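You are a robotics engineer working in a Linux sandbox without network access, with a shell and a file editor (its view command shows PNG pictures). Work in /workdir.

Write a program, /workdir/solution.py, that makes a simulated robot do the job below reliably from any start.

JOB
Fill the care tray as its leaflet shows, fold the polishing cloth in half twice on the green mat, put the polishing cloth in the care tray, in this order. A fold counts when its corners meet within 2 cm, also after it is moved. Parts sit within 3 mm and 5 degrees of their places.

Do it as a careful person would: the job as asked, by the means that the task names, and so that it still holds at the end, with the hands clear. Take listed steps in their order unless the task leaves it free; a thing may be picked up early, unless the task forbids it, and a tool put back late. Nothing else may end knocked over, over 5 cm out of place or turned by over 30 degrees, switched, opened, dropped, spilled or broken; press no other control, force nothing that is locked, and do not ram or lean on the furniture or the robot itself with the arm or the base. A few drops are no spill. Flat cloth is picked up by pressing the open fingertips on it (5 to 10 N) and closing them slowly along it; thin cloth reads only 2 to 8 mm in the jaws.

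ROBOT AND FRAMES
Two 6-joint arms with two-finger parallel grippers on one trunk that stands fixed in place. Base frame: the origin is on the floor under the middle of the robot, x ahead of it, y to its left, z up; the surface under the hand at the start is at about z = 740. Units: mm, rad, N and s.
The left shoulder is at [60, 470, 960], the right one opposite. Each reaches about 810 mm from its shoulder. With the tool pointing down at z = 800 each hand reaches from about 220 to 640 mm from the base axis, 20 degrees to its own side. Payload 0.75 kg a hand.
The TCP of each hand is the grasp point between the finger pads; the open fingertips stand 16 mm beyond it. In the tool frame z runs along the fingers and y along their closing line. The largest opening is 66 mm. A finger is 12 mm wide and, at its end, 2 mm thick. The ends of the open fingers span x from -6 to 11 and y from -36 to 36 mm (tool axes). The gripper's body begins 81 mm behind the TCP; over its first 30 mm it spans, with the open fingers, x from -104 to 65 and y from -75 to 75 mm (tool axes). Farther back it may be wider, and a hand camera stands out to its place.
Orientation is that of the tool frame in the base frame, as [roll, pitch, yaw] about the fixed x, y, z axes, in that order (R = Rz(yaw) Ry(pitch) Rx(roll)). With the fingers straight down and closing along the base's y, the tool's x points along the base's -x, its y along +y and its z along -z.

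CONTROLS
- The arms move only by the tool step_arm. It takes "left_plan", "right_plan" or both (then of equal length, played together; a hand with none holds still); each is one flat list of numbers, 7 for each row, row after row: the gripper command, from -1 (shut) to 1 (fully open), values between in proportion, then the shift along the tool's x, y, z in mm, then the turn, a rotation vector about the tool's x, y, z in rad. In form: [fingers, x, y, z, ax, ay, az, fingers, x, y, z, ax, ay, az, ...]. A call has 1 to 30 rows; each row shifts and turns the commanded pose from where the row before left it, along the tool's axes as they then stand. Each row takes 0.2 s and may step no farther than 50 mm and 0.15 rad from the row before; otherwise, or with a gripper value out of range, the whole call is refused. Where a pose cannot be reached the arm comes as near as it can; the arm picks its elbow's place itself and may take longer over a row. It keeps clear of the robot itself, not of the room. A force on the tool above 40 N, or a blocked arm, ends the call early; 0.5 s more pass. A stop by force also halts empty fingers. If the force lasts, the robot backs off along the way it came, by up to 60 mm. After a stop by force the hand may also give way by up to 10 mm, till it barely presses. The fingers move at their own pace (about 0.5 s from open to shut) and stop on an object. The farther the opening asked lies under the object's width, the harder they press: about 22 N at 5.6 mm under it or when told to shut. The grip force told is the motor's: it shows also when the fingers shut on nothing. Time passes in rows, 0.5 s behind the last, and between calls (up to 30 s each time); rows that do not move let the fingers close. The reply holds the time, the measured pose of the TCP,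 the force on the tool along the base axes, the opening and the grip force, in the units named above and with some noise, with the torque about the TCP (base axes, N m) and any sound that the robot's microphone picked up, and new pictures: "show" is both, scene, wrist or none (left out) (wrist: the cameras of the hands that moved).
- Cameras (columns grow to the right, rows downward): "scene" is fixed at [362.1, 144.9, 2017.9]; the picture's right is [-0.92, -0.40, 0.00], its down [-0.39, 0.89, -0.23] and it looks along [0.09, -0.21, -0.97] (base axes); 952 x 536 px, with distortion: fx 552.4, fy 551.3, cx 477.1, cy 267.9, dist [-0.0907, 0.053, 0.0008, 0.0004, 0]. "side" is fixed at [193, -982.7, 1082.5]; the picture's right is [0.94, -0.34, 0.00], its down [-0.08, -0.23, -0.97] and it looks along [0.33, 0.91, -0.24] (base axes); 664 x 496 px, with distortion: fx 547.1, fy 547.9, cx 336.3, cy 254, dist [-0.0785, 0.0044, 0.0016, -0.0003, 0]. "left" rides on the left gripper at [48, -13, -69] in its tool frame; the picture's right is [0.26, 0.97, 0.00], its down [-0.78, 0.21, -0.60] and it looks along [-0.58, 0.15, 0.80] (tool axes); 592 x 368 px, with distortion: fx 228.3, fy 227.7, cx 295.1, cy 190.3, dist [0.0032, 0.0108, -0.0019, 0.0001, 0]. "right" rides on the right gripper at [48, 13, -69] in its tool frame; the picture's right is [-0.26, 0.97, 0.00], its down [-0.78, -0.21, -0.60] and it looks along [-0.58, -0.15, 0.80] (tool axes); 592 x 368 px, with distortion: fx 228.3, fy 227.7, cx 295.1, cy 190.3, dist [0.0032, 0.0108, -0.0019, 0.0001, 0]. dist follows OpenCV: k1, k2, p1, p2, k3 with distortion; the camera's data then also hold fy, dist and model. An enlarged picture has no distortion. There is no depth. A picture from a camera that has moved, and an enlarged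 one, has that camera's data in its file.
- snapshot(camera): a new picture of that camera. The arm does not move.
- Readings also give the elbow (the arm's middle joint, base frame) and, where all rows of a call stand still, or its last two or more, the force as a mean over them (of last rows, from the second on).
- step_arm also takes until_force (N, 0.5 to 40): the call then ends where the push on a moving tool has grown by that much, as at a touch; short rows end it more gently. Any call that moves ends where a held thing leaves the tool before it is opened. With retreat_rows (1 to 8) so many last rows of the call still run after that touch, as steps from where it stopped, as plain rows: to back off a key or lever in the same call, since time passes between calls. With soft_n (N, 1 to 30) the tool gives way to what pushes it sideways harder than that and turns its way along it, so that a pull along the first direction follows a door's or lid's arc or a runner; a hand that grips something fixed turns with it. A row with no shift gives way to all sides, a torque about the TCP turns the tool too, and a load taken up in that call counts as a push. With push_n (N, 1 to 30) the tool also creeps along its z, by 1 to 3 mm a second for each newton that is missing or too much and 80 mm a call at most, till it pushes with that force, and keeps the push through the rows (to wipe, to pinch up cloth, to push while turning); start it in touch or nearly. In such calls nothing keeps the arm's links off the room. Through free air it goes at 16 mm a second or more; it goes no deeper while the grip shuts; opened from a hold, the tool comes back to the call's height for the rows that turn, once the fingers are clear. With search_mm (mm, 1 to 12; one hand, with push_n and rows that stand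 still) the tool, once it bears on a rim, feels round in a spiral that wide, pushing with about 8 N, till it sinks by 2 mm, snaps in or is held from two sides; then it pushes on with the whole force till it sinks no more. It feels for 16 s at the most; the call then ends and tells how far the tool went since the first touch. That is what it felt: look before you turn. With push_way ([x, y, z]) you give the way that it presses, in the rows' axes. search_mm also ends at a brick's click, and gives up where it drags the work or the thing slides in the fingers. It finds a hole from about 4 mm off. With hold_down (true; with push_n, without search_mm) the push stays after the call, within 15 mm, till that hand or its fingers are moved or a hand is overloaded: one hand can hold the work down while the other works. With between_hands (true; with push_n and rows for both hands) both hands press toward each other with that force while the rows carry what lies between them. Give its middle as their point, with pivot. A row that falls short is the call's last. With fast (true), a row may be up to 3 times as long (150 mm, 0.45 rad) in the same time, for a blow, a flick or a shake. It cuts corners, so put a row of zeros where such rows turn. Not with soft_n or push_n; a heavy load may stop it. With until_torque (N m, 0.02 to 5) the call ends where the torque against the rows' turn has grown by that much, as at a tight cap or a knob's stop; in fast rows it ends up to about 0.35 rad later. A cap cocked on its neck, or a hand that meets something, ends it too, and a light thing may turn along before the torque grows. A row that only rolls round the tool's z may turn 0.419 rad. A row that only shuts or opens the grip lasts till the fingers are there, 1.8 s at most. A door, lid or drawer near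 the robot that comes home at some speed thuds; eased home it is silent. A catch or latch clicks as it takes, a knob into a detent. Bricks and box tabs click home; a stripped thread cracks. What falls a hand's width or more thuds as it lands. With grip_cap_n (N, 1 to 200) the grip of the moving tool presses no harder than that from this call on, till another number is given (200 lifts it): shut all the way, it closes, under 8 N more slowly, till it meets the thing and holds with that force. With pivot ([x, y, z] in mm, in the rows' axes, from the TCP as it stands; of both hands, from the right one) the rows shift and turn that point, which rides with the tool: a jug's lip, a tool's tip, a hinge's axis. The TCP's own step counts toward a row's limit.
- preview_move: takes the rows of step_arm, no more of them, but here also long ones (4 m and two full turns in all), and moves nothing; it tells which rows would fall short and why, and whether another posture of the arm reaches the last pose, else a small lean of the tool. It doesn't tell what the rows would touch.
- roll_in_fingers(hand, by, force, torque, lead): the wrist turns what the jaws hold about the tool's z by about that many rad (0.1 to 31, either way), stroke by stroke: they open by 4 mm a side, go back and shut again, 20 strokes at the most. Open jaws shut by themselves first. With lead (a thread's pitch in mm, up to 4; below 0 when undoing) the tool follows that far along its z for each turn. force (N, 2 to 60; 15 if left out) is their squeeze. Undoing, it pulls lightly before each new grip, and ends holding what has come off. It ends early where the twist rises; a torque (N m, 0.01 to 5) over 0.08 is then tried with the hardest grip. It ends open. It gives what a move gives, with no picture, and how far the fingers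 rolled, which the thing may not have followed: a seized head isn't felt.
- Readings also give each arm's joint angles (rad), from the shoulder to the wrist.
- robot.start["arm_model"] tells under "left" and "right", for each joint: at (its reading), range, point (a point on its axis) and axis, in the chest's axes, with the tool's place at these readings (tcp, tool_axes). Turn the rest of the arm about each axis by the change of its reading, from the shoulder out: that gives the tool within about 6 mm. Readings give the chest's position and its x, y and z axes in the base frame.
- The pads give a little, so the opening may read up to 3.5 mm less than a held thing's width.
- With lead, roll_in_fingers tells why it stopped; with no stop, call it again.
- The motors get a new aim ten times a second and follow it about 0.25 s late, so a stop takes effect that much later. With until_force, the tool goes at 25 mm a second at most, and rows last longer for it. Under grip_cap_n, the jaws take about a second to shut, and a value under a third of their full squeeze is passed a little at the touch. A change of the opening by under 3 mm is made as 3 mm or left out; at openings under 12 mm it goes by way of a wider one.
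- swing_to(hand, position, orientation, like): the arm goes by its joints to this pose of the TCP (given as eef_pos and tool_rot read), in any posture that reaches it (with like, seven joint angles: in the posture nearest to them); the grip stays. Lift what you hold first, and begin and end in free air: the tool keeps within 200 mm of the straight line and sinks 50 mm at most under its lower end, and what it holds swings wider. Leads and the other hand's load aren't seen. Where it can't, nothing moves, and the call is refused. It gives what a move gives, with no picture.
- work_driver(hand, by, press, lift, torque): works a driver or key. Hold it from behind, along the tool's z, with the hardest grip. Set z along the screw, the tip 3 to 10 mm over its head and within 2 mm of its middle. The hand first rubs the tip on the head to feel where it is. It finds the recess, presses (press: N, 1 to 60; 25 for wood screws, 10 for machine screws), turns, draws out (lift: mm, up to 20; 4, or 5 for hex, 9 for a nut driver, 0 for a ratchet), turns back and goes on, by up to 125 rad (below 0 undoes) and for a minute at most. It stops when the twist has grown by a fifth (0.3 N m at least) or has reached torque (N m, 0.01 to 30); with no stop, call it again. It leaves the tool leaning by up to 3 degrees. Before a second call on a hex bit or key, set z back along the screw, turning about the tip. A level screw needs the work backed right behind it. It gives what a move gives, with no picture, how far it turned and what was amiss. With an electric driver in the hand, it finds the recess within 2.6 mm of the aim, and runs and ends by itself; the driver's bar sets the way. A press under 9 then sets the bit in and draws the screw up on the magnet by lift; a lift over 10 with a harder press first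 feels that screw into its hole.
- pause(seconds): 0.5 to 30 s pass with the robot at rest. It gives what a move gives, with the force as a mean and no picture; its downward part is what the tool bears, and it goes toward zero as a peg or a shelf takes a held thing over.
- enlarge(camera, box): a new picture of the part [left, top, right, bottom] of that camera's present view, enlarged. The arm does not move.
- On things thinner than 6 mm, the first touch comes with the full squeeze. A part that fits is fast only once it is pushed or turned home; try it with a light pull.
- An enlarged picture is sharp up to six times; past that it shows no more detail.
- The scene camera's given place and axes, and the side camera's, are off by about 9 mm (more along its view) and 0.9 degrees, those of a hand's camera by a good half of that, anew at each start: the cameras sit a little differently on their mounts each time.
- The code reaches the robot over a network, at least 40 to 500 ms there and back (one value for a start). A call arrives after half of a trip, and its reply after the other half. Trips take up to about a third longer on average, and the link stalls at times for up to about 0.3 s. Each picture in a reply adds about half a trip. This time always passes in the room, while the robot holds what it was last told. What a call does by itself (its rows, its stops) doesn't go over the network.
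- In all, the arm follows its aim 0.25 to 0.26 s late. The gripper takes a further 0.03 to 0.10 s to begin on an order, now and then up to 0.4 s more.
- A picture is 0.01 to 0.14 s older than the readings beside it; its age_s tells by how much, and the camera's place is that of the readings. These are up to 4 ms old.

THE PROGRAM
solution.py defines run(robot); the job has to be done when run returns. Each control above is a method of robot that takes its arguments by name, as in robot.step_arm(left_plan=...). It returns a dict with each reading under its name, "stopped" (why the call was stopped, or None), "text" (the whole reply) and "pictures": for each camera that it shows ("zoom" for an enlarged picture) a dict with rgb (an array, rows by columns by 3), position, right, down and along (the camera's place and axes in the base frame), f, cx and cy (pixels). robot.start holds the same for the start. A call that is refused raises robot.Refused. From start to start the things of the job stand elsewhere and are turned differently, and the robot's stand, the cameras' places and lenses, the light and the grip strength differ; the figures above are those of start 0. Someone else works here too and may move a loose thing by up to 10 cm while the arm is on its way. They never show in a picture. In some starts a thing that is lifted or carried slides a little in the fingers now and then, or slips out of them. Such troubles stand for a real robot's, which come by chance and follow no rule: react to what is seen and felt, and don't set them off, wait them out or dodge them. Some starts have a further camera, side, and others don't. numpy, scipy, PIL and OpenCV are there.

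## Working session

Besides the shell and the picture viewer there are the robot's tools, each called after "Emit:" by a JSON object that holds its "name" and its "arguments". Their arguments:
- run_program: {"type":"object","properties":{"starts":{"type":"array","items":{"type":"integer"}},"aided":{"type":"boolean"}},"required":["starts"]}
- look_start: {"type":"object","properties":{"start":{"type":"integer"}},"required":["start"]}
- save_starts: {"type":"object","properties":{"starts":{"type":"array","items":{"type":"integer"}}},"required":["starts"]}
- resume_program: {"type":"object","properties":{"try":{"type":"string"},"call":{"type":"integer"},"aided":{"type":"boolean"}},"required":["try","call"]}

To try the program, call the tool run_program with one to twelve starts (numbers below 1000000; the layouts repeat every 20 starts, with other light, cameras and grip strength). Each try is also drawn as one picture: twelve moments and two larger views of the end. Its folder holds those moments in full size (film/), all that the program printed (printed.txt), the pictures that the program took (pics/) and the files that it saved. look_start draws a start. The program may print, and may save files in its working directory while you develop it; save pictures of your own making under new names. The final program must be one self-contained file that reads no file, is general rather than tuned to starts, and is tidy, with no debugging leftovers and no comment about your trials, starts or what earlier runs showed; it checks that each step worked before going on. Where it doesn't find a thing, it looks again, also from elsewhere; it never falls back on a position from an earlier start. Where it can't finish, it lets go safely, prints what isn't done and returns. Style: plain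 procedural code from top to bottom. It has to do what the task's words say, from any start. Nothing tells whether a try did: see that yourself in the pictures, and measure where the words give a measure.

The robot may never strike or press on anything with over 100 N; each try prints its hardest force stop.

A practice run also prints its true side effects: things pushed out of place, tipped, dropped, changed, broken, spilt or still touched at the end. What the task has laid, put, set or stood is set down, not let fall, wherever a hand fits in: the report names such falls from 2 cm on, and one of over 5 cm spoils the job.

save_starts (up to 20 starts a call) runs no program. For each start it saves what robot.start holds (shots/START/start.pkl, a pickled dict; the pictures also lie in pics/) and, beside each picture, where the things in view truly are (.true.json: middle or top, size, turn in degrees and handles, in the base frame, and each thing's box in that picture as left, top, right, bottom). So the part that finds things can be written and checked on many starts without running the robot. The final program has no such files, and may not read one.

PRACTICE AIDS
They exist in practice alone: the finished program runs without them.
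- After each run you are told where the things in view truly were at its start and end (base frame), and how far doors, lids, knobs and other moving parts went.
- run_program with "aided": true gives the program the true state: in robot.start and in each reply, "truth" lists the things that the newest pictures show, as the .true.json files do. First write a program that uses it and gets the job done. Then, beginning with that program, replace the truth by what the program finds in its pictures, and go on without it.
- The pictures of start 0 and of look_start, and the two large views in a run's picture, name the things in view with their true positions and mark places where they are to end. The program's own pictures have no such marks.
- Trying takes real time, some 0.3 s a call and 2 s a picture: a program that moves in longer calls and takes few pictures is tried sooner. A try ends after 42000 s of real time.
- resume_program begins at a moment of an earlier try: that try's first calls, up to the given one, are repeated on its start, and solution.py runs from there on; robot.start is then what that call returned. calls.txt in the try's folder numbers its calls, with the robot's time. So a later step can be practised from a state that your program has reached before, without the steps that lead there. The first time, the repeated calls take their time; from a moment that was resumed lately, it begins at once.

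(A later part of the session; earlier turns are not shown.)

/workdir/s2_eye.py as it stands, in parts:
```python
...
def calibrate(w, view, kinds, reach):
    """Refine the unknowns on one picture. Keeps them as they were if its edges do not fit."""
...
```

```bash
cd /workdir && cat d47.py dd2.py q19.py r1.py devhook.py build.sh
```

```text
import dd2
from dd2 import *
L=pickle.load(open('runs/090_start206/log.pkl','rb'))
w=begin(SimpleNamespace(start=unpack(L[0][2])))
at(w,L,2); v=look(w,'scene'); print(find_mat(w,v),w.state[:4],w.state[SCENE])
at(w,L,3); v=look(w,'scene'); at(w,L,4)
_e=dd2.landmark_edges; ims=[]
def le(w,view,kind,reach):
    r=_e(w,view,kind,reach); im=view.rgb[...,::-1].copy()
    out=carry_outline(tray_pose(w), rim_outline(carry(np.linalg.inv(tray_pose(w)), view.pose[:3, 3])))
    for p in project(view,out[:,0]): cv2.circle(im,tuple(int(x) for x in p),2,(255,0,0),-1)
    for p in r[1]: cv2.circle(im,tuple(int(x) for x in p),2,(0,255,0),-1)
    print(round(reach,1),len(r[0]),r[3],w.state[:7],w.state[SCENE]); ims.append(im); return r
dd2.landmark_edges=le
print(find_tray(w,v)); montage([ims[0],ims[-1]],1,'v/a.png')
import pickle,glob,sys,numpy as np,cv2
from montage import montage
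np.set_printoptions(precision=2,suppress=True,linewidth=200)
exec(''.join(open(f).read() for f in sorted(glob.glob('s[0-8]_*.py'))))
note=print; _state=lambda *a:''
def unpack(r):
    r=dict(r); r['pictures']={c:dict(p,rgb=cv2.imdecode(p['png'],1)[:,:,::-1]) for c,p in r['pictures'].items()}; return r
def world(d,ck):
    L=pickle.load(open(f'runs/{d}/log.pkl','rb')); w=SimpleNamespace(**pickle.load(open(f'runs/{d}/ckpt_{ck}.pkl','rb'))); w.reading=[r for n,kw,r in L[:w.calls0+1] if 'left_eef_pos' in r][-1]; return L,w
def at(w,L,k):
    "make the next look() return call k"
    w.reading=[r for n,kw,r in L[:k] if 'left_eef_pos' in r][-1]; w.robot=SimpleNamespace(enlarge=lambda **kw:unpack(L[k][2]),snapshot=lambda **kw:unpack(L[k][2]),log=[])
def truth(r): return {t['name'].replace('touch up ','').replace('filler ','')+('_top' if 'top' in t else ''):t for t in r.get('truth',[])}
def draw(w,view,name,pose,im=None,col=(0,0,255)):
    im=view.rgb[:,:,::-1].copy() if im is None else im
    for p in project(view,carry(pose,visible_outline(w,view,name,pose)[:,0])): cv2.circle(im,tuple(int(v) for v in p),1,col,-1)
    return im
_CORN = []
def open_corner(w, corners, points):
    inward = w.lower_edge[1]; far = np.cross(inward, UP)
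    near = points[np.linalg.norm(points - corners[2], axis=1) < 45]
    return frame(far * (near @ far).max() + inward * (near @ inward).min() + UP * (bench_z(w) + MAT_TOP), np.c_[far, inward, UP])
def collect(w, corner, tag):
    box = carry(corner, [(x, y, z) for x in (-60, 12) for y in (-12, 50) for z in (0, 12)])
    def keep(kind, v):
        r = _last_truth(w); c = _truth(r).get('polishing cloth')
        C = carry(np.linalg.inv(corner), _mine(w, r, c['own_corners'])) if c else None
        _CORN.append(dict(tag=tag, kind=kind, corner=corner, pose=v.pose, focal=v.focal, centre=v.centre, png=cv2.imencode('.png', v.rgb)[1], hidden=np.packbits(v.hidden), cast=w.casts[v.name], C=C))
        return C
    C = keep('scene', look(w, 'scene', box))
    w.arms['right'].gap = OPEN
    for kind, spot, yaw in (('y0', (-10, 18, 50), 0), ('y90', (-22, 15, 50), 90)):
        for lean in np.radians([0, 10, 20, 30]):
            pose = corner @ frame(spot, hand_axes(np.radians(yaw), lean))
            if within_reach(w, 'right', pose):
                travel(w, 'right', pose); keep(kind, look(w, 'right', box)); break
    _pickle.dump(_CORN, open('corn.pkl', 'wb'))
    return C
def drag(w, corner, spot, shift):
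    hand = 'right'
    for lean in np.radians([0, 6, 12, 18, 24, 30, 38]):
        pose = corner @ frame(spot, hand_axes(0, lean))
        if within_reach(w, hand, pose): break
    w.arms[hand].gap = 0.0
    travel(w, hand, shifted(pose, UP * 22)); glide(w, {hand: [shifted(pose, UP * 14)]}, 4)
    glide(w, {hand: [pose]}, 3, until_force=3)
    first = true_pose(w, hand); goal = first[:3, 3] + corner[:3, :3] @ shift
    for k in range(3):
        rest = (goal - true_pose(w, hand)[:3, 3]) * [1, 1, 0]
        if rest @ unit(corner[:3, :3] @ shift) < 2.5: break
        glide(w, {hand: [shifted(true_pose(w, hand), rest + 4 * unit(rest) + 2 * corner[:3, 0])]}, 3, **pressing(w, hand, 2.0))
        note('   drawn', shift[:2].round(), ((true_pose(w, hand) - first)[:3, 3] @ corner[:3, :3]).round(1), 'z', round(first[2, 3] - corner[2, 3], 1))
    glide(w, {hand: [shifted(true_pose(w, hand), UP * 30)]}, 8)
def square(w):
    for k in range(3):
        corners, points = see_cloth(w); corner = open_corner(w, corners, points)
        if k: _judge(w, f'FOLD2 sq{k}')
        C = collect(w, corner, k); top = C[0] * [1, 1, 0]
        shift = np.array([-4.0, 5, 0]) - top
        note('   corner', C[:, :2].round().astype(int).tolist())
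        if np.linalg.norm(shift) < 5 or k == 2: return
        drag(w, corner, top + (-28, 25, 0), shift)
def run(robot):
    w = begin(robot); persist(w, survey)
    find_parts(w); w.step_no = 8
    persist(w, change_cloth, fold_first, "flat", "folded once")
    persist(w, change_cloth, fold_second, "folded once", "folded twice")
    persist(w, square)
    persist(w, change_cloth, stow_cloth, "folded twice", "in the tray")

_begin, _persist = begin, persist
def begin(robot):
    w = _begin(robot); m = _truth(robot.start).get('green mat_top'); w.true_mat = m['top'] if m else None; w.step_no = 0
    return w
def persist(w, step, *arguments, **kw):
    _persist(w, step, *arguments, **kw); w.step_no += 1; _save(w, f'step{w.step_no}')


# ================================================================ development only
import pickle as _pickle, time as _time, traceback as _tb
np.set_printoptions(precision=2, suppress=True, linewidth=170)
import builtins as _b
def note(*a): _b.print(*a, file=open('notes.txt', 'a'))
class _Logger:
    def __init__(s, robot):
        s._r = robot; s.start = robot.start; s.Refused = robot.Refused; s.log = [('start', {}, s._pack(robot.start))]
    def _pack(s, r):
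        d = dict(r); d['pictures'] = {}
        for c, p in (r.get('pictures') or {}).items():
            p = dict(p); p['png'] = cv2.imencode('.png', p.pop('rgb')[:, :, ::-1], [cv2.IMWRITE_PNG_COMPRESSION, 1])[1]; d['pictures'][c] = p
        return d
    def __getattr__(s, name):
        def f(**kw):
            r = getattr(s._r, name)(**kw)
            if r.get('stopped') and 'as was asked' not in r['stopped']: note('   !!', len(s.log), r['stopped'][:110])
            s.log.append((name, kw, s._pack(r))); return r
        return f
def _truth(r): return {t['name'].replace('touch up ', '').replace('filler ', '') + ('_top' if 'top' in t else ''): t for t in r.get('truth', [])}
_run = run
def run(robot):
    if getattr(robot, 'replaying', False) is True: return _run(robot)
    lg = _Logger(robot); t = _time.process_time()
    try: _run(lg)
    except Exception: _tb.print_exc()
    finally:
        _pickle.dump(lg.log, open('log.pkl', 'wb')); print('cpu', round(_time.process_time() - t, 1))
def _save(w, name):
    d = dict(vars(w)); n = len(w.robot.log) - 1 + getattr(w, 'calls0', 0); d.pop('robot'); d.pop('reading'); d['calls0'] = n
    _pickle.dump(d, open(f'ckpt_{name}.pkl', 'wb')); note('checkpoint', name, 'after call', n)
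def _load(robot, run, name):
    import glob
    w = SimpleNamespace(**_pickle.load(open(glob.glob(f'/workdir/runs/{run}/ckpt_{name}.pkl')[0], 'rb')))
    w.robot, w.reading = robot, robot.start
    for a in w.arms.values(): vars(a).setdefault('holds', None); vars(a).setdefault('held', None); vars(a).setdefault('load', 0.0); vars(a).setdefault('barred', []); vars(a).setdefault('trail', [])
    vars(w).setdefault('casts', {}); vars(w).setdefault('misses', [])
    return w
def _snap(w, cam='scene', around=None):
    if around is None: return call(w, 'snapshot', camera=cam)
    v = make_view(w.sidepic, cam) if cam == 'side' else w.lenses[cam]
    v.pose = v.told
    px = project(v, around); size = np.array(v.rgb.shape[1::-1]); half = size / 2 * np.clip((np.ptp(px, axis=0) / size).max(), 1 / 6, 0.9)
    mid = np.clip((px.min(0) + px.max(0)) / 2, half, size - half)
    return call(w, 'enlarge', camera=cam, box=[float(x) for x in np.r_[mid - half, mid + half]])
def _state(w, hands=HANDS):
    return ' '.join(f"{h[0]}: p{true_pose(w, h)[:3, 3].round(1)} F{np.array(w.reading[h + '_force'])} gap {w.reading[h + '_finger_gap']} {w.reading[h + '_finger_force']}" for h in hands)
def _mine(w, r, p):
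    m = _truth(r).get('green mat_top'); w.true_mat = m['top'] if m else w.true_mat
    return carry(mat_pose(w), np.array(p, float) - w.true_mat + [0, 0, 2])
def _corners(w, tag=''):
    r = _snap(w, 'scene', carry(mat_pose(w), oblong((0, -100, 0), (200, 330), 2)[:, 0])); c = _truth(r).get('polishing cloth')
    if c is None: note(tag, 'cloth not seen'); return None
    C = _mine(w, r, c['own_corners']); w.hull = _mine(w, r, c['corners']); note(tag, C.round().astype(int).tolist(), 'hull', w.hull[:, :2].round().astype(int).tolist(), c['top_z'], c['lies_open']); return C
def _side(w):
    if w.sidepic is not None: _snap(w, 'side', carry(mat_pose(w), oblong((0, -100, 50), (200, 200), 2)[:, 0]))

def _last_truth(w):
    for _, _, r in w.robot.log[::-1]:
        if r.get('pictures'): return r
def _judge(w, tag, snap=False):
    if 'truth' not in w.robot.start: return
    if snap: _snap(w, 'scene', carry(mat_pose(w), oblong((0, 0, 0), (200, 220), 2)[:, 0]))
    r = _last_truth(w); c = _truth(r).get('polishing cloth')
    if c is None: note(tag, 'cloth not seen'); return
    C = _mine(w, r, c['own_corners']); d = lambda a, b: (C[a] - C[b]).round().astype(int).tolist(); n = lambda a, b: round(float(np.linalg.norm(C[a] - C[b])))
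    if tag == 'FOLD1': note(tag, 'gaps', n(0, 3), n(1, 2), d(0, 3), d(1, 2), 'top', c['top_z'])
    else: note(tag, 'worst', max(n(a, b) for a in range(4) for b in range(a)), 'from FR: NR', d(1, 2), 'NL', d(0, 2), 'FL', d(3, 2), 'top', c['top_z'])
    if tag == 'BAY': note('   hull in bay', (carry(np.linalg.inv(tray_pose(w)), _mine(w, r, c['corners']))[:, :2] - BAY_MIDDLE).round().tolist())
def _hang(w):
    if 'truth' not in w.robot.start: return
    r = _snap(w, 'scene', carry(mat_pose(w), oblong((0, 0, 80), (200, 220), 2)[:, 0])); c = _truth(r).get('polishing cloth')
    if c is None: return
    C = _mine(w, r, c['own_corners']); note('   HANG near, far', [round(true_pose(w, h)[2, 3] - C[k, 2]) for h, k in (('left', 0), ('left', 3), ('right', 1), ('right', 2))])
def _fake(w):
    w.seated = list(PARTS); w.parts = {n: hole_pose(w, n) for n in PARTS}
    for _, _, r in w.robot.log:
        m = _truth(r).get('green mat_top')
        if m: w.true_mat = m['top']

def _film(w, hand):
    if not getattr(w, 'film', False): return
    p = true_pose(w, hand)[:3, 3]; note('   film', _state(w, [hand]))
    _snap(w, 'side', np.array([p + (x, y, z) for x in (-110, 110) for y in (-60, 60) for z in (min(-90, 730 - p[2]), 50)])); _snap(w, hand); _judge(w, '   now')
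def _sidepic(w):
    import json
    d = json.load(open('/workdir/runs/033_start12/pics/000_side.json')); L = _pickle.load(open('/workdir/runs/033_start12/log.pkl', 'rb'))
    p = dict(L[0][2]['pictures']['side']); p['rgb'] = cv2.imdecode(p['png'], 1); w.sidepic = p; w.film = True

def _start_no():
    import os
    return int(os.getcwd().split('start')[-1].split('_')[0])
def _own(w):
    r = _snap(w, 'scene', carry(mat_pose(w), oblong((-60, 0, 0), (140, 200), 2)[:, 0])); c = _truth(r).get('polishing cloth')
    return _mine(w, r, c['own_corners'])

def _close(w, hand):
    if getattr(w, 'close', False): look(w, hand, carry(true_pose(w, hand), [(x, y, 0) for x in (-25, 25) for y in (-45, 45)]))

_PEEKS = []
def _peek(w, hand, edge, inward, v):
    _PEEKS.append((edge, inward, v.pose, v.focal, v.centre, v.rgb, v.hidden, w.casts[hand])); _pickle.dump(_PEEKS, open('peeks.pkl', 'wb'))
def _shot(w, hand):
    look(w, hand, carry(true_pose(w, hand), [(x, y, z) for x in (-25, 25) for y in (-70, 70) for z in (-10, 40)]))
def _limit(w):
    T = _truth(w.robot.start); m = w.true_mat; lim = 99
    for n, t in T.items():
        if n in PARTS and t['centre'][0] < m[0] + 25 + max(0, 467 - m[0]) - 30 + t['size'][0] / 2: lim = min(lim, t['centre'][1] - t['size'][0] / 2 - 5 - (m[1] + 150))
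    w.pull_limit = lim; note('pull limit', lim)

_RIDGES = []
def _ridge(w, hand):
    v = look(w, hand, carry(true_pose(w, hand), [(x, y, 0) for x in (-10, 35) for y in (-30, 30)]))
    _RIDGES.append((hand, true_pose(w, hand), v.pose, v.focal, v.centre, cv2.imencode('.png', v.rgb)[1], np.packbits(v.hidden), w.casts[hand])); _pickle.dump(_RIDGES, open('ridges.pkl', 'wb'))
#!/bin/bash
cd /workdir; cat s[0-8]_*.py "$@" devhook.py > solution.py; python3 -m py_compile solution.py
```

```bash
cd /workdir && python3 - <<'E'
import re
s=open('s2_eye.py').read()
print([f for f in ('s2_eye.py','s3_survey.py') if 'def calibrate(' in open(f).read()])
E
grep -n "calibrate(" s*.py; ls runs | tail -40; cat d47.py | head -3
```

```text
['s2_eye.py']
s2_eye.py:223:def calibrate(w, view, kinds, reach):
s3_survey.py:53:    found = calibrate(w, view, ["mat"], 8)
s3_survey.py:88:    return calibrate(w, view, ["rim"], (doubt + 3) * pixels_per_mm(view, tray_pose(w)[:3, 3]))
s3_survey.py:129:            fitted += calibrate(w, view, kinds, [36, 14, 8, 5][min(fitted, 3)])
s5_parts.py:364:    found = calibrate(w, view, ["holes"], 7 * pixels_per_mm(view, mouth))
solution.py:589:def calibrate(w, view, kinds, reach):
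solution.py:710:    found = calibrate(w, view, ["mat"], 8)
solution.py:745:    return calibrate(w, view, ["rim"], (doubt + 3) * pixels_per_mm(view, tray_pose(w)[:3, 3]))
solution.py:786:            fitted += calibrate(w, view, kinds, [36, 14, 8, 5][min(fitted, 3)])
solution.py:1373:    found = calibrate(w, view, ["holes"], 7 * pixels_per_mm(view, mouth))
082_start160
082_start161
082_start163
082_start164
082_start167
082_start168
082_start170
082_start171
082_start172
082_start173
082_start175
082_start179
083_start170
084_start179
085_start180
085_start181
085_start182
085_start183
085_start184
085_start185
085_start186
085_start187
085_start188
085_start189
085_start190
085_start191
089_start164
089_start190
090_start202
090_start203
090_start205
090_start206
090_start207
090_start208
090_start209
090_start210
090_start211
090_start212
090_start213
090_start214
import dd2
from dd2 import *
L=pickle.load(open('runs/090_start206/log.pkl','rb'))
```

```bash
cd /workdir && cat s4_parts_eye.py
```

```text
# ---------------------------------------------------------------- seeing the parts
# A part's pose has its origin in the middle of its foot and z along its height.

def shape_of(name):
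    return STAND if name == "stand" else PARTS[name]


def distance_to(name, pose, points):
    """Roughly how far these points lie outside that thing; below zero inside it."""
    shape, local = shape_of(name), (points - pose[:3, 3]) @ pose[:3, :3]
    height = local[..., 2]
    if "box" in shape:
        aside = (np.abs(local[..., :2]) - shape["box"]).max(-1)
    else:
        levels = np.array([piece[1:] for piece in shape["stack"]], float)
        aside = np.hypot(local[..., 0], local[..., 1]) - np.interp(height, levels[:, :2].ravel(), levels[:, 2:].ravel())
    return np.maximum(aside, np.maximum(-height, height - shape["height"]))


def pieces_of(name):
    """The thing as convex pieces: the colour and the corners of each."""
    shape = shape_of(name)
    if "box" in shape:
        (x, y), z = shape["box"], shape["height"]
        return [(shape["colour"], np.array([(i * x, j * y, k * z) for i in (-1, 1) for j in (-1, 1) for k in (0, 1)], float))]
    return [(colour, np.vstack([ring(UP * low, lower, 16)[:, 0], ring(UP * high, upper, 16)[:, 0]]))
            for colour, low, high, lower, upper in shape["stack"]]


def own_outline(name, eye):
    """The edges and the limbs of a thing in its own frame, for a camera at `eye` in that frame."""
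    shape, lines = shape_of(name), []
    if "box" in shape:
        corners = pieces_of(name)[0][1]
        for a, b in [(a, b) for a in range(8) for b in range(a) if a ^ b in (1, 2, 4)]:
            middle = (corners[a] + corners[b]) / 2
            lines.append(straight(corners[a], corners[b], unit(corners.mean(0) - middle),
                                  int(np.linalg.norm(corners[a] - corners[b]) / 3) + 2))
        return np.vstack(lines)
    below, was_facing = None, eye[2] < 0
    for colour, low, high, lower, upper in shape["stack"] + [(None, shape["height"], None, 0, 0)]:
        rim = ring(UP * low, max(lower, below[1]) if below else lower, 16 + int(shape["width"]))
        if colour:
            limb = (lower + (upper - lower) / (high - low) * (eye[2] - low)) / np.hypot(eye[0], eye[1])
            facing = -rim[:, 2] @ heading(bearing(eye)) > limb
            for sign in (-1, 1) if abs(limb) < 0.98 else ():
                outward = heading(bearing(eye) + sign * np.arccos(limb))
                lines.append(straight(UP * low + lower * outward, UP * high + upper * outward, -outward, int((high - low) / 3)))
        else:
            facing = np.full(len(rim), eye[2] > low)
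        lines.append(rim[(facing != was_facing) | facing & bool(colour and below and below[0] != colour)])
        below, was_facing = (colour, upper), facing
    return np.vstack(lines)


def visible_outline(w, view, name, pose):
    """Those rows of the thing's own outline that neither it, the tray nor another known thing covers."""
    eye = view.pose[:3, 3]
    outline = own_outline(name, carry(np.linalg.inv(pose), eye))
    points = carry(pose, outline[:, 0])
    rays = points[:, None] + unit(eye - points)[:, None] * np.r_[1:12, 12:130:3][:, None]
    in_tray = carry(np.linalg.inv(tray_pose(w)), points)
    sunk = (np.abs(in_tray[:, :2]) < TRAY_HALF).all(1) & (in_tray[:, 0] < INSERT_END) & (in_tray[:, 2] < INSERT_TOP - 1.5)
    free = (distance_to(name, pose, rays).min(1) > -0.25) & ~sunk
    for other, place in w.parts.items():
        if other != name:
            free &= distance_to(other, place, rays).min(1) > 1
    return outline[free]


def pixels_per_mm(view, points):
    return view.focal[0] / np.maximum(20, (points - view.pose[:3, 3]) @ view.pose[:3, 2])


def fit_part(w, view, name, guess, spread, reach):
    """Fit a part's edges in a picture. `spread` holds, as columns, the twists by which it may be off.

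    Bright or rounded things look a little larger or smaller than they are, so their swell is fitted too.
    Returns the pose and the share of its visible edges that were found where that pose has them."""
    pose, amounts = guess, np.zeros(spread.shape[1] + 1)

    def placed(outline):
        return carry_outline(pose, outline - 0.25 * amounts[-1] * outline[:, 2:] * [[1], [0], [0]])

    for width in reaches(reach * pixels_per_mm(view, guess[:3, 3])):
        outline = visible_outline(w, view, name, pose)
        if len(outline) < 10:
            return pose, 0.0
        pixels, normals, found, visible = find_edges(view, view.tint, placed(outline), width, 0.07)
        outline, pixels, normals = (rows[found & visible] for rows in (outline, pixels, normals))
        for scale in (width, width / 2, width / 3):
            points, _, inward = np.moveaxis(placed(outline), 1, 0)
            slopes, misses = edge_slopes(view, points, normals), ((pixels - project(view, points)) * normals).sum(1)
            slopes = np.c_[twist_slopes(slopes, points, pose[:3, 3]) @ spread, -0.25 * (slopes * inward).sum(1)]
            amounts = amounts + robust_step(slopes, misses, max(scale, 1), np.eye(len(amounts)), amounts)[0]
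            pose = nudged(guess, spread @ amounts[:-1])
    return pose, (np.abs(misses) < 0.6 + 0.4 * pixels_per_mm(view, points)).sum() / max(25, visible.sum())


def on_the_level(shift, swing=0.4):
    """The spread of a thing that may have shifted and turned on a level top."""
    return np.diag([shift, shift, 0.3, 0.002, 0.002, swing])


def learn_cast(w, view):
    """Take the mat's margin as that camera's measure of colour."""
    margin = carry(mat_pose(w), oblong(UP * MAT_TOP, np.subtract(MAT_HALF, 8), 60)[:, 0])
    tints = sample(np.where(view.hidden[..., None], np.float32(np.nan), view.tint), project(view, margin))
    w.casts[view.name] = np.nanmedian(tints, axis=0)


def likeness(w, view, colour):
    """How much each pixel looks like that colour, from 0 to 1."""
    if colour not in view.likeness:
        middle, width = COLOURS[colour]
        away = (((view.tint - w.casts[view.name] - middle) / width) ** 2).sum(-1)
        view.likeness[colour] = (np.exp(-away ** 2 / 40) * ~view.hidden).astype(np.float32)
    return view.likeness[colour]


def paint(view, name, pose):
    """Weights for each of the thing's colours, high on it and negative just around it, and their top left pixel."""
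    pieces, level = pieces_of(name), carry(np.linalg.inv(pose), view.pose[:3, 3])[2]
    pieces.sort(key=lambda piece: -abs(piece[1][:, 2].mean() - level))
    hulls = [project(view, carry(pose, corners)) for _, corners in pieces]
    margin = int(4 * pixels_per_mm(view, pose[:3, 3])) + 1
    corner = np.vstack(hulls).min(0).astype(int) - margin
    labels = np.zeros((np.vstack(hulls).max(0).astype(int) + margin + 1 - corner)[::-1], np.uint8)
    colours = sorted({colour for colour, _ in pieces})
    for (colour, _), hull in zip(pieces, hulls):
        cv2.fillConvexPoly(labels, cv2.convexHull((hull - corner).round().astype(np.int32)), 1 + colours.index(colour))
    outside, weights, total = ndimage.distance_transform_edt(labels == 0) > margin / 4, {}, 1e-9
    for index, colour in enumerate(colours, 1):
        inside = labels == index
        if colour in COLOURS and inside.any():
            around, size = outside & (ndimage.distance_transform_edt(~inside) < margin), np.sqrt(inside.sum())
            weights[colour] = inside / size - around * size / max(around.sum(), 2.5 * size * margin)
            total += size
    return {colour: (weight / total).astype(np.float32) for colour, weight in weights.items()}, corner


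def point_under(view, pixel, height):
    """The point at that height which an enlarged picture shows at this pixel."""
    ray = view.pose[:3, :3] @ np.r_[(pixel - view.centre) / view.focal, 1]
    return view.pose[:3, 3] + ray * (height - view.pose[2, 3]) / ray[2]


def match_colours(w, view, name, pose, reach):
    """Slide the thing's colours over the picture, up to `reach` mm from this pose: the best score and pose."""
    weights, corner = paint(view, name, pose)
    reach, scores = int(reach * pixels_per_mm(view, pose[:3, 3])), 0
    for colour, weight in weights.items():
        window = cv2.warpAffine(likeness(w, view, colour), np.c_[np.eye(2), reach - corner],
                                tuple(int(size + 2 * reach) for size in weight.shape[::-1]))
        scores = scores + cv2.matchTemplate(window, weight, cv2.TM_CCORR)
    shift = np.array(np.unravel_index(scores.argmax(), scores.shape)[::-1]) - reach
    middle = carry(pose, UP * 0.6 * shape_of(name)["height"])
    return scores.max(), shifted(pose, point_under(view, project(view, middle) + shift, middle[2]) - middle)


def ground_under(w, point):
    """The point of the bench, mat or tray that lies under this one."""
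    on_mat, in_tray = (carry(np.linalg.inv(pose), point)[:2] for pose in (mat_pose(w), tray_pose(w)))
    height = CLOTH_TOP if (np.abs(on_mat) < MAT_HALF).all() else 0
    if (np.abs(in_tray) < TRAY_HALF).all():
        height = INSERT_TOP if in_tray[0] < INSERT_END else TRAY_FLOOR
    return np.array([point[0], point[1], bench_z(w) + height])


def standing(name, spot):
    return [frame(spot, turn(UP * yaw)) for yaw in ANY_TURN[:12 if "box" in shape_of(name) else 1]]


def lying(name, spot):
    shape = PARTS[name]
    rests = zip((0, np.pi / 2), shape["box"]) if "box" in shape else [(0, shape["width"] / 2)]
    return [frame(spot + UP * rise, turn(UP * yaw) @ turn([0, -np.pi / 2, 0]) @ turn(UP * roll)) @ frame(UP * -shape["height"] / 2)
            for roll, rise in rests for yaw in ANY_TURN]


def middle_of(name, pose):
    return carry(pose, UP * shape_of(name)["height"] / 2)


def search(w, view, name, guesses, reach):
    """A score of at most 1 and the likeliest pose of the thing within `reach` mm of one of these guesses.

    Places where a hand has missed it before score less."""
    rough = sorted((match_colours(w, view, name, pose, reach) for pose in guesses), key=lambda found: -found[0])
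    best, tried = (0.0, None), []
    for _, pose in rough:
        middle = middle_of(name, pose)
        taken = any(distance_to(other, place, middle) < 2 for other, place in w.parts.items() if other != name)
        if len(tried) < 10 and not taken and sum(np.linalg.norm(middle - other) < 30 for other in tried) < 3:
            tried.append(middle)
            pose, edges = fit_part(w, view, name, match_colours(w, view, name, pose, 10)[1], on_the_level(3), 3)
            score = np.sqrt(max(0, match_colours(w, view, name, pose, 0)[0]) * edges)
            score *= 0.6 ** sum(missed == name and np.linalg.norm(place - middle) < 15 for missed, place in w.misses)
            best = max(best, (score, pose), key=lambda found: found[0])
    return best
```

```bash
cd /workdir && cat s5_parts.py
```

```text
# ---------------------------------------------------------------- keeping clear

def solid(corners, step):
    """Points that fill a block whose 8 corners are ordered as a 2 x 2 x 2 array."""
    corners = np.reshape(corners, (2, 2, 2, 3)).astype(float)
    shares = [np.linspace(0, 1, 2 + int(np.linalg.norm(np.diff(corners, axis=k), axis=-1).max() / step)) for k in range(3)]
    return np.einsum("ia,jb,kc,abcd->ijkd", *[np.c_[1 - share, share] for share in shares], corners, optimize=True).reshape(-1, 3)


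def hand_points(gap):
    body = [[(x, y, z) for x in xs for y in ys for z in zs] for xs, ys, zs in HAND_BODY]
    return np.vstack([solid(block, 7) for block in finger_blocks(gap)] + [solid(block, 12) for block in body])


def corners_of(name, pose):
    return carry(pose, np.vstack([corners for _, corners in pieces_of(name)]))


def moving_points(w, hand):
    """Points of the hand and of the part that it holds, in the tip frame."""
    arm, points = w.arms[hand], hand_points(max(w.arms[hand].gap, w.reading[hand + "_finger_gap"]))
    return np.vstack([points, corners_of(arm.holds, arm.held)]) if arm.holds else points


def room_around(w, points, apart_from=None):
    """How near these points come to the bench, the tray or a known thing. Room below counts fourfold."""
    local = carry(np.linalg.inv(tray_pose(w)), points)
    beyond, height = (np.abs(local[:, :2]) - TRAY_HALF).max(1), local[:, 2]
    rim = np.maximum(np.abs(beyond + TRAY_WALL / 2) - TRAY_WALL / 2, height - TRAY_TOP)
    insert = np.maximum(np.maximum(beyond, local[:, 0] - INSERT_END), 4 * (height - INSERT_TOP))
    return min([rim.min(), insert.min(), 4 * height.min()] +
               [distance_to(name, pose, points).min() for name, pose in w.parts.items() if name != apart_from])


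def roll_of(w, hand, pose):
    """How far the wrist is turned away from straight ahead."""
    return wrap(bearing(pose[:3, 1]) - np.pi / 2 - bearing(pose[:3, 3] - w.arms[hand].shoulder))


def way_between(w, hand, start, end):
    """Poses from start to end, with the wrist turning the way that its range allows."""
    yaws = [bearing(pose[:3, 3] - w.arms[hand].shoulder) + roll_of(w, hand, pose) for pose in (start, end)]
    first, last = (turn(-UP * yaw) @ pose[:3, :3] for yaw, pose in zip(yaws, (start, end)))
    return [frame(start[:3, 3] + share * (end[:3, 3] - start[:3, 3]),
                  turn(UP * np.interp(share, (0, 1), yaws)) @ turn(share * turn_of(last @ first.T)) @ first)
            for share in np.linspace(0, 1, 25)]


def travel(w, hand, goal, stride=30.0):
    """Come down on a pose, by a way just high enough that the hand and its load pass over everything."""
    points, way = moving_points(w, hand), way_between(w, hand, true_pose(w, hand), shifted(goal, UP * 20))
    lows = [carry(pose, points)[:, 2].min() - bench_z(w) for pose in way]
    for level in range(22, 220, 10):
        lifted = [shifted(pose, UP * max(0, level - low)) for pose, low in zip(way, lows)]
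        if all(room_around(w, carry(pose, points)) > 16 for pose in lifted):
            break
    glide(w, {hand: lifted + [goal]}, stride)


def park(w, hand):
    if np.linalg.norm(difference(park_pose(w, hand), true_pose(w, hand))[:3]) > 60:
        travel(w, hand, park_pose(w, hand), 45)


def rise(w, hand, height):
    """Go straight up till the tip is that far above the bench."""
    pose = true_pose(w, hand)
    if pose[2, 3] < bench_z(w) + height - 5:
        glide(w, {hand: [shifted(pose, UP * (bench_z(w) + height - pose[2, 3]))]}, 18)


# ---------------------------------------------------------------- choosing how to hold a part
# A hold is the part's pose in the tip frame.

def like_places(name, pose, price=0.0):
    """This pose with the part turned about its height in every way that leaves it as it was."""
    return [(price, pose @ frame(0, turn(UP * angle))) for angle in ANY_TURN[::12 if "box" in PARTS[name] else 1]]


def standing_places(name, spot):
    """Ways to stand a part on this spot. A stick is best turned so that it faces both arms."""
    return [(8 * ("box" in PARTS[name]) * abs(wrap(yaw - np.pi / 4, np.pi / 2)), frame(spot, turn(UP * yaw))) for yaw in ANY_TURN]


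def lying_places(w, hand, name, spot):
    """Ways to lay a part on this spot with its top toward that arm, which can then stand it up."""
    toward = bearing(w.arms[hand].shoulder - spot)
    return [(4 * abs(wrap(bearing(pose[:3, 2]) - toward)), pose @ frame(0, turn(UP * roll)))
            for pose in lying(name, spot) for roll in (0, np.pi) if abs(wrap(bearing(pose[:3, 2]) - toward)) < 0.7]


def width_in(name, held):
    shape = PARTS[name]
    if "box" in shape:
        return 2 * np.abs(held[1, :2]) @ shape["box"]
    return shape["width"]


def gripped(name, held):
    """The hold once the jaws have centred the part and set it square between them."""
    angle = bearing(held[1, :2])
    angle -= wrap(angle, np.pi / 2) if "box" in PARTS[name] else 0
    pivot = carry(held, UP * -(held[:3, 3] @ held[:3, 2]))
    squaring = turn(np.cross(held[:3, :3] @ heading(angle), [0, 1, 0]))
    return frame(pivot * [1, 0, 1], squaring) @ frame(-pivot) @ held


def ways_to_hold(name, upright):
    """Holds with their prices. A lying part is held aslant, so that the hand can stand it up."""
    shape = PARTS[name]
    sides = [(side + off, 25 * abs(off)) for side in (0, np.pi / 2) for off in (0, -0.3, 0.3)] if "box" in shape else [(0, 0)]
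    leans = (12, 0, 20, 28, 36, 44, -12, -24) if upright else (56, 48, 64, 76, 90, 104, 120, 132, -48, -56, -70, -90, -110, -130)
    for side, price in sides:
        for rank, height in enumerate(shape["grips"]):
            for lean in leans:
                axes = hand_axes(side, np.radians(lean))
                grip = frame(UP * height + (6 if upright else 2.5) * axes[:, 2], axes)
                yield price + 2 * rank + abs(abs(lean) - leans[0]) / 8 + 2 * (lean < 0), np.linalg.inv(grip)


def best_place(w, hand, name, held, places, opening):
    """Of these priced poses of a held part, the one that suits the hand best, and its whole price."""
    options, best, points = [], (np.inf, None), hand_points(min(OPEN, width_in(name, held) + opening))
    for price, place in places:
        pose = place @ np.linalg.inv(held)
        if abs(pose[2, 1]) < 0.15 and pose[2, 2] < -0.2:
            spare = min(reach_to_spare(w, hand, near) for near in (pose, shifted(pose, UP * 90), outlook_for(name, place, pose)))
            if spare > 8:
                options.append((price + roll_of(w, hand, pose) ** 2 + max(0, 45 - spare) ** 2 / 200, place, pose))
    for price, place, pose in sorted(options, key=lambda option: option[0]):
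        room = room_around(w, carry(pose, points), name) if price < best[0] else 0
        if room > 1.5:
            best = min(best, (price + max(0, 10 - room) ** 2 / 4, place), key=lambda pair: pair[0])
    return best


def choose_hold(w, hand, name, goals):
    """The price of bringing a part to one of these poses, the best hold, and the part's pose as turned for it."""
    best = (np.inf, None, None)
    for price, held in sorted(ways_to_hold(name, w.parts[name][2, 2] > 0.9), key=lambda way: way[0]):
        if price < best[0]:
            taking, place = best_place(w, hand, name, held, like_places(name, w.parts[name]), 16)
            if price + taking < best[0]:
                putting = best_place(w, hand, name, gripped(name, held), goals, 9)[0]
                best = min(best, (price + taking + putting, held, place), key=lambda plan: plan[0])
    return best


# ---------------------------------------------------------------- finding the parts

def spots_around(w, middle, half, step):
    return [ground_under(w, point) for point in ground_grid(middle, half, step, 0).reshape(-1, 3)]


def look_at_spots(w, camera, spots, margin):
    return look(w, camera, np.vstack([np.add(spots, (x, y, z)) for x in (-margin, margin) for y in (-margin, margin) for z in (0, 90)]))


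def guesses_at(w, name, spots, stances):
    in_stand = [w.parts["stand"] @ frame((0, y, 4)) for y in (-40, 40)] if "pen" in name and "stand" in w.parts else []
    in_hole = [hole_pose(w, name)] if name in PARTS and name in w.parts else []
    return in_stand + in_hole + [pose for spot in spots for stance in stances for pose in stance(name, spot)]


def hunt(w, name):
    """Look for a thing all over the bench, standing or fallen: from above, then through the hands' cameras."""
    stances, best = (standing,) if name == "stand" else (standing, lying), (0.0, None)
    last = w.parts[name][:3, 3] if name in w.parts else carry(mat_pose(w), (0, 300, 0))
    areas = [last] + sorted((carry(mat_pose(w), (x, y, 0)) for x in (-90, 190) for y in (-420, -140, 140, 420)),
                            key=lambda area: np.linalg.norm(area - last))
    for area in areas:
        spots = spots_around(w, area, (100, 100), 100)
        found = search(w, look_at_spots(w, "scene", spots, 70), name, guesses_at(w, name, spots, stances), 60)
        best = max(best, found, key=lambda found: found[0])
        note('   hunt', name, area, round(found[0], 2), None if found[1] is None else found[1][:3, 2:].T.ravel())
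        if best[0] > 0.62:
            return best[1]
    for area in areas[:5] if best[1] is None else [best[1][:3, 3]] + areas[:4]:
        hand = "left" if area[1] > 0 else "right"
        way = (area - w.arms[hand].shoulder) * [1, 1, 0]
        outlook = w.arms[hand].shoulder + unit(way) * np.clip(np.linalg.norm(way) - 90, 260, 530)
        travel(w, hand, frame([*outlook[:2], bench_z(w) + 190], hand_axes(bearing(way))), 45)
        view = look(w, hand)
        score, pose = search(w, view, name, guesses_at(w, name, spots_around(w, area, (120, 120), 60), stances), 35)
        note('   hunt', hand, name, area, round(score, 2), None if pose is None else pose[:3, 2:].T.ravel())
        park(w, hand)
        if score > 0.62:
            return pose
    if best[0] < 0.45:
        raise Stuck(f"the {name} was not found")
    return best[1]


def find_parts(w):
    """Make sure of every part that is not in the tray or in a hand, where it was or else anew."""
    zone = spots_around(w, carry(mat_pose(w), (40, 330, 0)), (220, 165), 110)
    names = [name for name in PARTS if name not in w.seated and name not in [arm.holds for arm in w.arms.values()]]
    if "stand" not in w.parts:
        view, names = look_at_spots(w, "scene", zone, 50), ["stand"] + names
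    elif names:
        view = look_at_spots(w, "scene", [w.parts[name][:3, 3] for name in names], 60)
    lost = []
    for name in names:
        if name in w.parts:
            score, pose = search(w, view, name, [w.parts[name]], 5)
        else:
            score, pose = search(w, view, name, guesses_at(w, name, [] if "pen" in name else zone, (standing,)), 10 if "pen" in name else 70)
        note('   seen', name, round(score, 2), '' if name not in w.parts or pose is None else (pose - w.parts[name])[:3, 3])
        if score > (0.36 if name in w.parts else 0.5):
            w.parts[name] = pose
        else:
            lost.append(name)
    for name in lost:
        w.parts[name] = hunt(w, name)


def relay_spot(w, name):
    """A free, even place that both hands reach well. A pen may topple on the cloth, so it needs the bare mat."""
    grid, radius = carry(mat_pose(w), ground_grid((0, 0), MAT_HALF, 2, MAT_TOP)), PARTS[name]["width"] / 2
    cloth = is_cloth(w, look(w, "scene", grid[::20, ::20].reshape(-1, 3)), grid)
    cloth = ndimage.binary_fill_holes(ndimage.binary_opening(cloth, iterations=2))
    bare, covered = (2 * ndimage.distance_transform_edt(np.pad(mask, 1))[1:-1, 1:-1] for mask in (~cloth, cloth))
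    prices = np.max([np.linalg.norm(grid - arm.shoulder, axis=2) for arm in w.arms.values()], axis=0) + np.abs(grid[..., 1]) / 4
    prices += 1.2 * np.maximum(0, w.state[0] - MAT_HALF[0] + 70 - grid[..., 0])
    prices += np.where(cloth, 250 * ("pen" in name) + 8 * np.maximum(0, radius + 18 - covered), 12 * np.maximum(0, radius + 12 - bare))
    best = (np.inf, None)
    for index in np.argsort(prices, axis=None):
        index = np.unravel_index(index, prices.shape)
        if prices[index] > best[0]:
            break
        price = prices[index] + 3 * max(0, 70 - room_around(w, grid[index][None] + UP * 30, name))
        best = min(best, (price, grid[index] + UP * (CLOTH_TOP - MAT_TOP) * cloth[index]), key=lambda pair: pair[0])
    return best[1]


def see_tray(w):
    """See where the tray is now, with both hands out of the way."""
    for hand in HANDS:
        park(w, hand)
    before = tray_pose(w)
    if not track_tray(w) and not track_tray(w):
        raise Stuck("the care tray was not found")
    note('   tray', difference(tray_pose(w), before)[[0, 1, 5]] * [1, 1, 57])


# ---------------------------------------------------------------- taking and setting down

def look_at_part(w, hand, name, pose, margin=14.0):
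    return look(w, hand, np.vstack([corners_of(name, pose) + margin * heading(k * np.pi / 2) for k in range(4)]))


def best_fit(w, view, name, guesses, spread, reach):
    """Fit from one guess after the other, till a fit is good."""
    best = (guesses[0], 0.0)
    for guess in guesses:
        best = max(best, fit_part(w, view, name, guess, spread, reach), key=lambda fit: fit[1])
        if best[1] > 0.72:
            break
    return best


def outlook_for(name, pose, grip):
    """The pose above a grip from which the hand's camera has the part in view."""
    return shifted(grip, (corners_of(name, pose)[:, 2].max() + 18 - grip[2, 3]) * (UP - grip[:3, 2] * [1, 1, 0]))


def take(w, hand, name, held):
    """Look at a part from close by, come down on it and grip it."""
    arm, pose = w.arms[hand], w.parts[name]
    grip = pose @ np.linalg.inv(held)
    arm.gap = min(OPEN, width_in(name, held) + 16)
    outlook = outlook_for(name, pose, grip)
    while room_around(w, carry(outlook, moving_points(w, hand))) < 10:
        outlook = shifted(outlook, UP * 10)
    travel(w, hand, outlook, 40)
    view, guesses = look_at_part(w, hand, name, pose), [pose] + [shifted(pose, 7 * heading(angle)) for angle in ANY_TURN[::4]]
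    pose, edges = best_fit(w, view, name, guesses, np.diag([4, 4, 1.2, 0.02, 0.02, 0.3]), 6)
    if edges < 0.55:
        pose, edges = best_fit(w, view, name, [shifted(guesses[0], UP * 3)] + guesses, np.diag([4, 4, 2.2, 0.04, 0.04, 0.3]), 6)
    note(name, hand, 'moved', difference(pose, w.parts[name])[:3], round(edges, 2), 'lean', np.degrees(np.arccos(-grip[2, 2])).round(), 'yaw', np.degrees(bearing(grip[:3, 1]) - np.pi / 2).round(), 'spare', round(reach_to_spare(w, hand, grip)), 'room', round(room_around(w, carry(grip, moving_points(w, hand)), name), 1))
    if edges < (0.35 if any(missed == name for missed, _ in w.misses) else 0.5):
        w.misses.append((name, middle_of(name, w.parts[name])))
        raise Setback(f"the {name} is not where it was")
    w.parts[name], grip = pose, pose @ np.linalg.inv(held)
    travel(w, hand, shifted(grip, UP * 14), 20)
    for attempt in range(3):
        glide(w, {hand: [grip]}, 6)
        miss = carry(np.linalg.inv(grip), true_pose(w, hand)[:3, 3])
        note('   miss', miss)
        if np.abs(miss).max() < 3.5 or attempt == 2:
            break
        glide(w, {hand: [shifted(grip, UP * 30), shifted(grip, UP * 14)]}, 8)
    opening, width = arm.gap, width_in(name, gripped(name, held))
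    set_gap(w, {hand: np.r_[np.linspace(opening, width - 2, 5), 0, 0]})
    gap = w.reading[hand + "_finger_gap"]
    note('   shut', _state(w, [hand]))
    if not width - 5 < gap < width + 3:
        set_gap(w, {hand: [opening] * 2})
        raise Setback(f"the {hand} hand did not get the {name}")
    arm.holds, arm.load, arm.held = name, gap, gripped(name, np.linalg.inv(true_pose(w, hand)) @ w.parts.pop(name))


def check_hold(w, hand, view=None):
    """See how the part sits in the fingers: it may have slid down or swung about the pads."""
    arm = w.arms[hand]
    view = view or look_at_part(w, hand, arm.holds, true_pose(w, hand) @ arm.held, 20)
    check_grip(w, hand)
    tip = view.pose @ np.linalg.inv(arm.lens)
    pads, guess = carry(tip, (0, 0, -8)), tip @ arm.held
    spread = np.c_[np.kron(np.eye(2), tip[:3, :3]) * [0.5, 0.5, 0.5, 0.015, 0.06, 0.02], np.r_[3 * UP, 0, 0, 0]]
    spread[:3] += np.cross(spread[3:].T, guess[:3, 3] - pads).T
    guesses = [frame(pads - UP * slide, turn(tip[:3, 1] * swing)) @ frame(-pads) @ guess
               for swing in (0, 0.13, -0.13, 0.26, -0.26) for slide in (0, 7, 14)]
    pose, edges = best_fit(w, view, arm.holds, guesses, spread, 4)
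    note('   hold', (np.linalg.inv(tip) @ pose - arm.held)[:3, 3], 'tilt', np.degrees(np.cross(guess[:3, 2], pose[:3, 2]) @ tip[:3, :3]), round(edges, 2))
    if edges > 0.4:
        arm.held = np.linalg.inv(tip) @ pose


def let_go(w, hand, opening):
    arm, gap = w.arms[hand], w.reading[hand + "_finger_gap"]
    w.parts[arm.holds], arm.holds = true_pose(w, hand) @ arm.held, None
    set_gap(w, {hand: np.minimum(OPEN, gap + np.array([-3, 0, 3, opening, opening]))})


def foot_of(w, hand):
    return true_pose(w, hand) @ w.arms[hand].held


def set_down(w, hand, places):
    """Set the held part down in one of these poses, a little firmly, so that it is not let fall."""
    arm, name = w.arms[hand], w.arms[hand].holds
    place = best_place(w, hand, name, arm.held, places, 9)[1]
    if place is None:
        place = foot_of(w, hand)
        place = shifted(place, places[0][1][:3, 3] - place[:3, 3] + UP * (place[2, 3] - corners_of(name, place)[:, 2].min()))

    def over(height):
        return shifted(place, UP * height) @ np.linalg.inv(arm.held)

    travel(w, hand, over(18))
    check_hold(w, hand)
    glide(w, {hand: [over(18), over(8)]}, 6)
    for depth in (2.5, 4, 6):
        touched = glide(w, {hand: [over(-depth)]}, 2.5, until_force=6)
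        note('   down', touched, (foot_of(w, hand) - place)[:3, 3], np.degrees(np.cross(place[:3, 2], foot_of(w, hand)[:3, 2])), _state(w, [hand]))
        if foot_of(w, hand)[2, 3] < place[2, 3] + depth - 2:
            break
    let_go(w, hand, min(26, 9 + room_around(w, carry(true_pose(w, hand), moving_points(w, hand)))))
    w.parts[name] = shifted(place, (w.parts[name] - place)[:3, 3] * [1, 1, 0])
    rise(w, hand, PARTS[name]["height"] + 25)


def look_at_hole(w, name):
    """From one picture, see how the part sits in the right hand and where exactly its hole is."""
    mouth = carry(hole_pose(w, name), UP * HOLE_DEPTH)
    view = look(w, "right", np.vstack([ring(mouth, 50, 8)[:, 0], true_pose(w, "right")[:3, 3]]))
    check_hold(w, "right", view)
    for other, place in [*w.parts.items(), (name, foot_of(w, "right"))]:
        for _, corners in pieces_of(other):
            hide(view, carry(place, corners), 3)
    w.spread[TRAY, TRAY] += np.diag([2.0, 2.0, 0.008]) ** 2
    before = hole_pose(w, name)[:3, 3] - true_pose(w, 'right')[:3, 3]
    found = calibrate(w, view, ["holes"], 7 * pixels_per_mm(view, mouth))
    note('   holes', found, hole_pose(w, name)[:3, 3] - true_pose(w, 'right')[:3, 3] - before)
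    return found


def is_seated(w, name):
    """Look whether the part under the right hand sits down in its hole, and note where it is."""
    place = hole_pose(w, name)
    guesses = [shifted(place, UP * height) for height in (0, 8, HOLE_DEPTH)]
    view = look_at_part(w, "right", name, place)
    pose, edges = best_fit(w, view, name, guesses, np.diag([1.0, 1.0, 3.0, 0.03, 0.03, 0.05]), 4)
    note('   SEAT', name, difference(pose, place)[:3], np.degrees(np.arccos(pose[2, 2])).round(1), round(edges, 2))
    if edges < 0.45 or pose[2, 3] > place[2, 3] + HOLE_DEPTH / 2:
        w.parts[name] = pose if edges > 0.45 else w.parts[name]
        return False
    w.seated.append(name)
    w.parts[name] = place
    return True


def seat(w, name):
    """Put the part in the right hand into its hole. Returns whether it went in.

    The hand tilts a little on its way down, so that all joints keep running and none sticks."""
    hand, arm = "right", w.arms["right"]
    place = best_place(w, hand, name, arm.held, like_places(name, hole_pose(w, name)), 9)[1]
    if place is None:
        return False
    spin, errors, allowance = np.linalg.inv(hole_pose(w, name)) @ place, [], np.zeros(3)
    tilts = [0.003 * heading(bearing(place[:3, 3] - arm.shoulder) + angle) for angle in ANY_TURN[3::6]]

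    def over(height, tilt=np.zeros(3)):
        twist = np.r_[allowance + UP * (HOLE_DEPTH + height), tilt * max(height, -5)]
        return nudged(hole_pose(w, name) @ spin, twist) @ np.linalg.inv(arm.held)

    def miss():
        return (foot_of(w, hand) - hole_pose(w, name))[:3, 3]

    for attempt in range(8):
        camera_side = over(0)[:3, 0]
        for height in (22, 45):
            travel(w, hand, shifted(over(height), -(22 + (33 + height) * camera_side[2]) * camera_side * [1, 1, 0]))
            if look_at_hole(w, name):
                break
        else:
            raise Setback(f"the hole for the {name} is not where it was")
        joints = joints_for(w, hand, over(0), read_joints(w, hand))
        tilt = max(tilts, key=lambda tilt: np.abs(joints_for(w, hand, over(15, tilt), joints) - joints)[:5].min())
        glide(w, {hand: [over(max(30, height), tilt), over(12, tilt)]}, 8)
        glide(w, {hand: [over(level, tilt) for level in (0, -5, -HOLE_DEPTH - 4)]}, 3, until_force=3.5)
        note('   went', miss(), w.reading['right_force'])
        if 3 < miss()[2] < HOLE_DEPTH - 3 or miss()[2] > HOLE_DEPTH + 3:
            glide(w, {hand: [shifted(true_pose(w, hand), -UP * (miss()[2] + 4))]}, 3, until_force=5)
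            note('   more', miss(), w.reading['right_force'])
        if miss()[2] < 4:
            check_hold(w, hand)
        if miss()[2] < 4:
            let_go(w, hand, 9)
            rise(w, hand, PARTS[name]["height"] + 25)
            if not is_seated(w, name):
                raise Setback(f"the {name} does not sit in its hole")
            return True
        errors.append((miss() - allowance) * [1, 1, 0])
        allowance = 0.25 * attempt * heading(2.4 * attempt) - np.sum(errors, axis=0) / (len(errors) + 1.5)
        glide(w, {hand: [shifted(true_pose(w, hand), UP * (HOLE_DEPTH + 22 - miss()[2]))]}, 7)
    return False


def stand_for_right(w, name, spot):
    """Stand a part on the spot. A fallen one may first have to be laid there the other way round."""
    for laying in (False, True):
        goals = {hand: lying_places(w, hand, name, spot) if laying else standing_places(name, spot) for hand in HANDS}
        plans = {hand: choose_hold(w, hand, name, goals[hand]) for hand in HANDS}
        hand = min(HANDS, key=lambda hand: plans[hand][0])
        if plans[hand][1] is not None:
            _, held, w.parts[name] = plans[hand]
            take(w, hand, name, held)
            set_down(w, hand, goals[hand])
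            if laying:
                raise Setback(f"the {name} had to be turned round")
            return
    raise Stuck(f"the {name} is out of reach")


def bring_to_tray(w, name):
    """Take a part with the right hand and seat it. One out of its reach is first stood on the mat for it."""
    see_tray(w)
    find_parts(w)
    spot, goals = relay_spot(w, name), like_places(name, hole_pose(w, name))
    if name in w.parts and w.parts[name][2, 2] > 0.9 and np.linalg.norm((w.parts[name] - hole_pose(w, name))[:2, 3]) < 16:
        above = carry(hole_pose(w, name), UP * (PARTS[name]["height"] + 35))
        travel(w, "right", frame(above, hand_axes(bearing(above - w.arms["right"].shoulder), 0.2)))
        if is_seated(w, name):
            return
    if w.arms["left"].holds:
        set_down(w, "left", standing_places(name, spot))
    elif not w.arms["right"].holds and (w.parts[name][2, 2] < 0.9 or choose_hold(w, "right", name, goals)[0] > 5):
        stand_for_right(w, name, spot)
    park(w, "left")
    if not w.arms["right"].holds:
        _, held, place = choose_hold(w, "right", name, goals)
        if held is None:
            raise Setback(f"the right hand has no hold on the {name}")
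        w.parts[name] = place
        take(w, "right", name, held)
    if not seat(w, name):
        set_down(w, "right", standing_places(name, spot))
        raise Setback(f"the {name} did not go into its hole")
```

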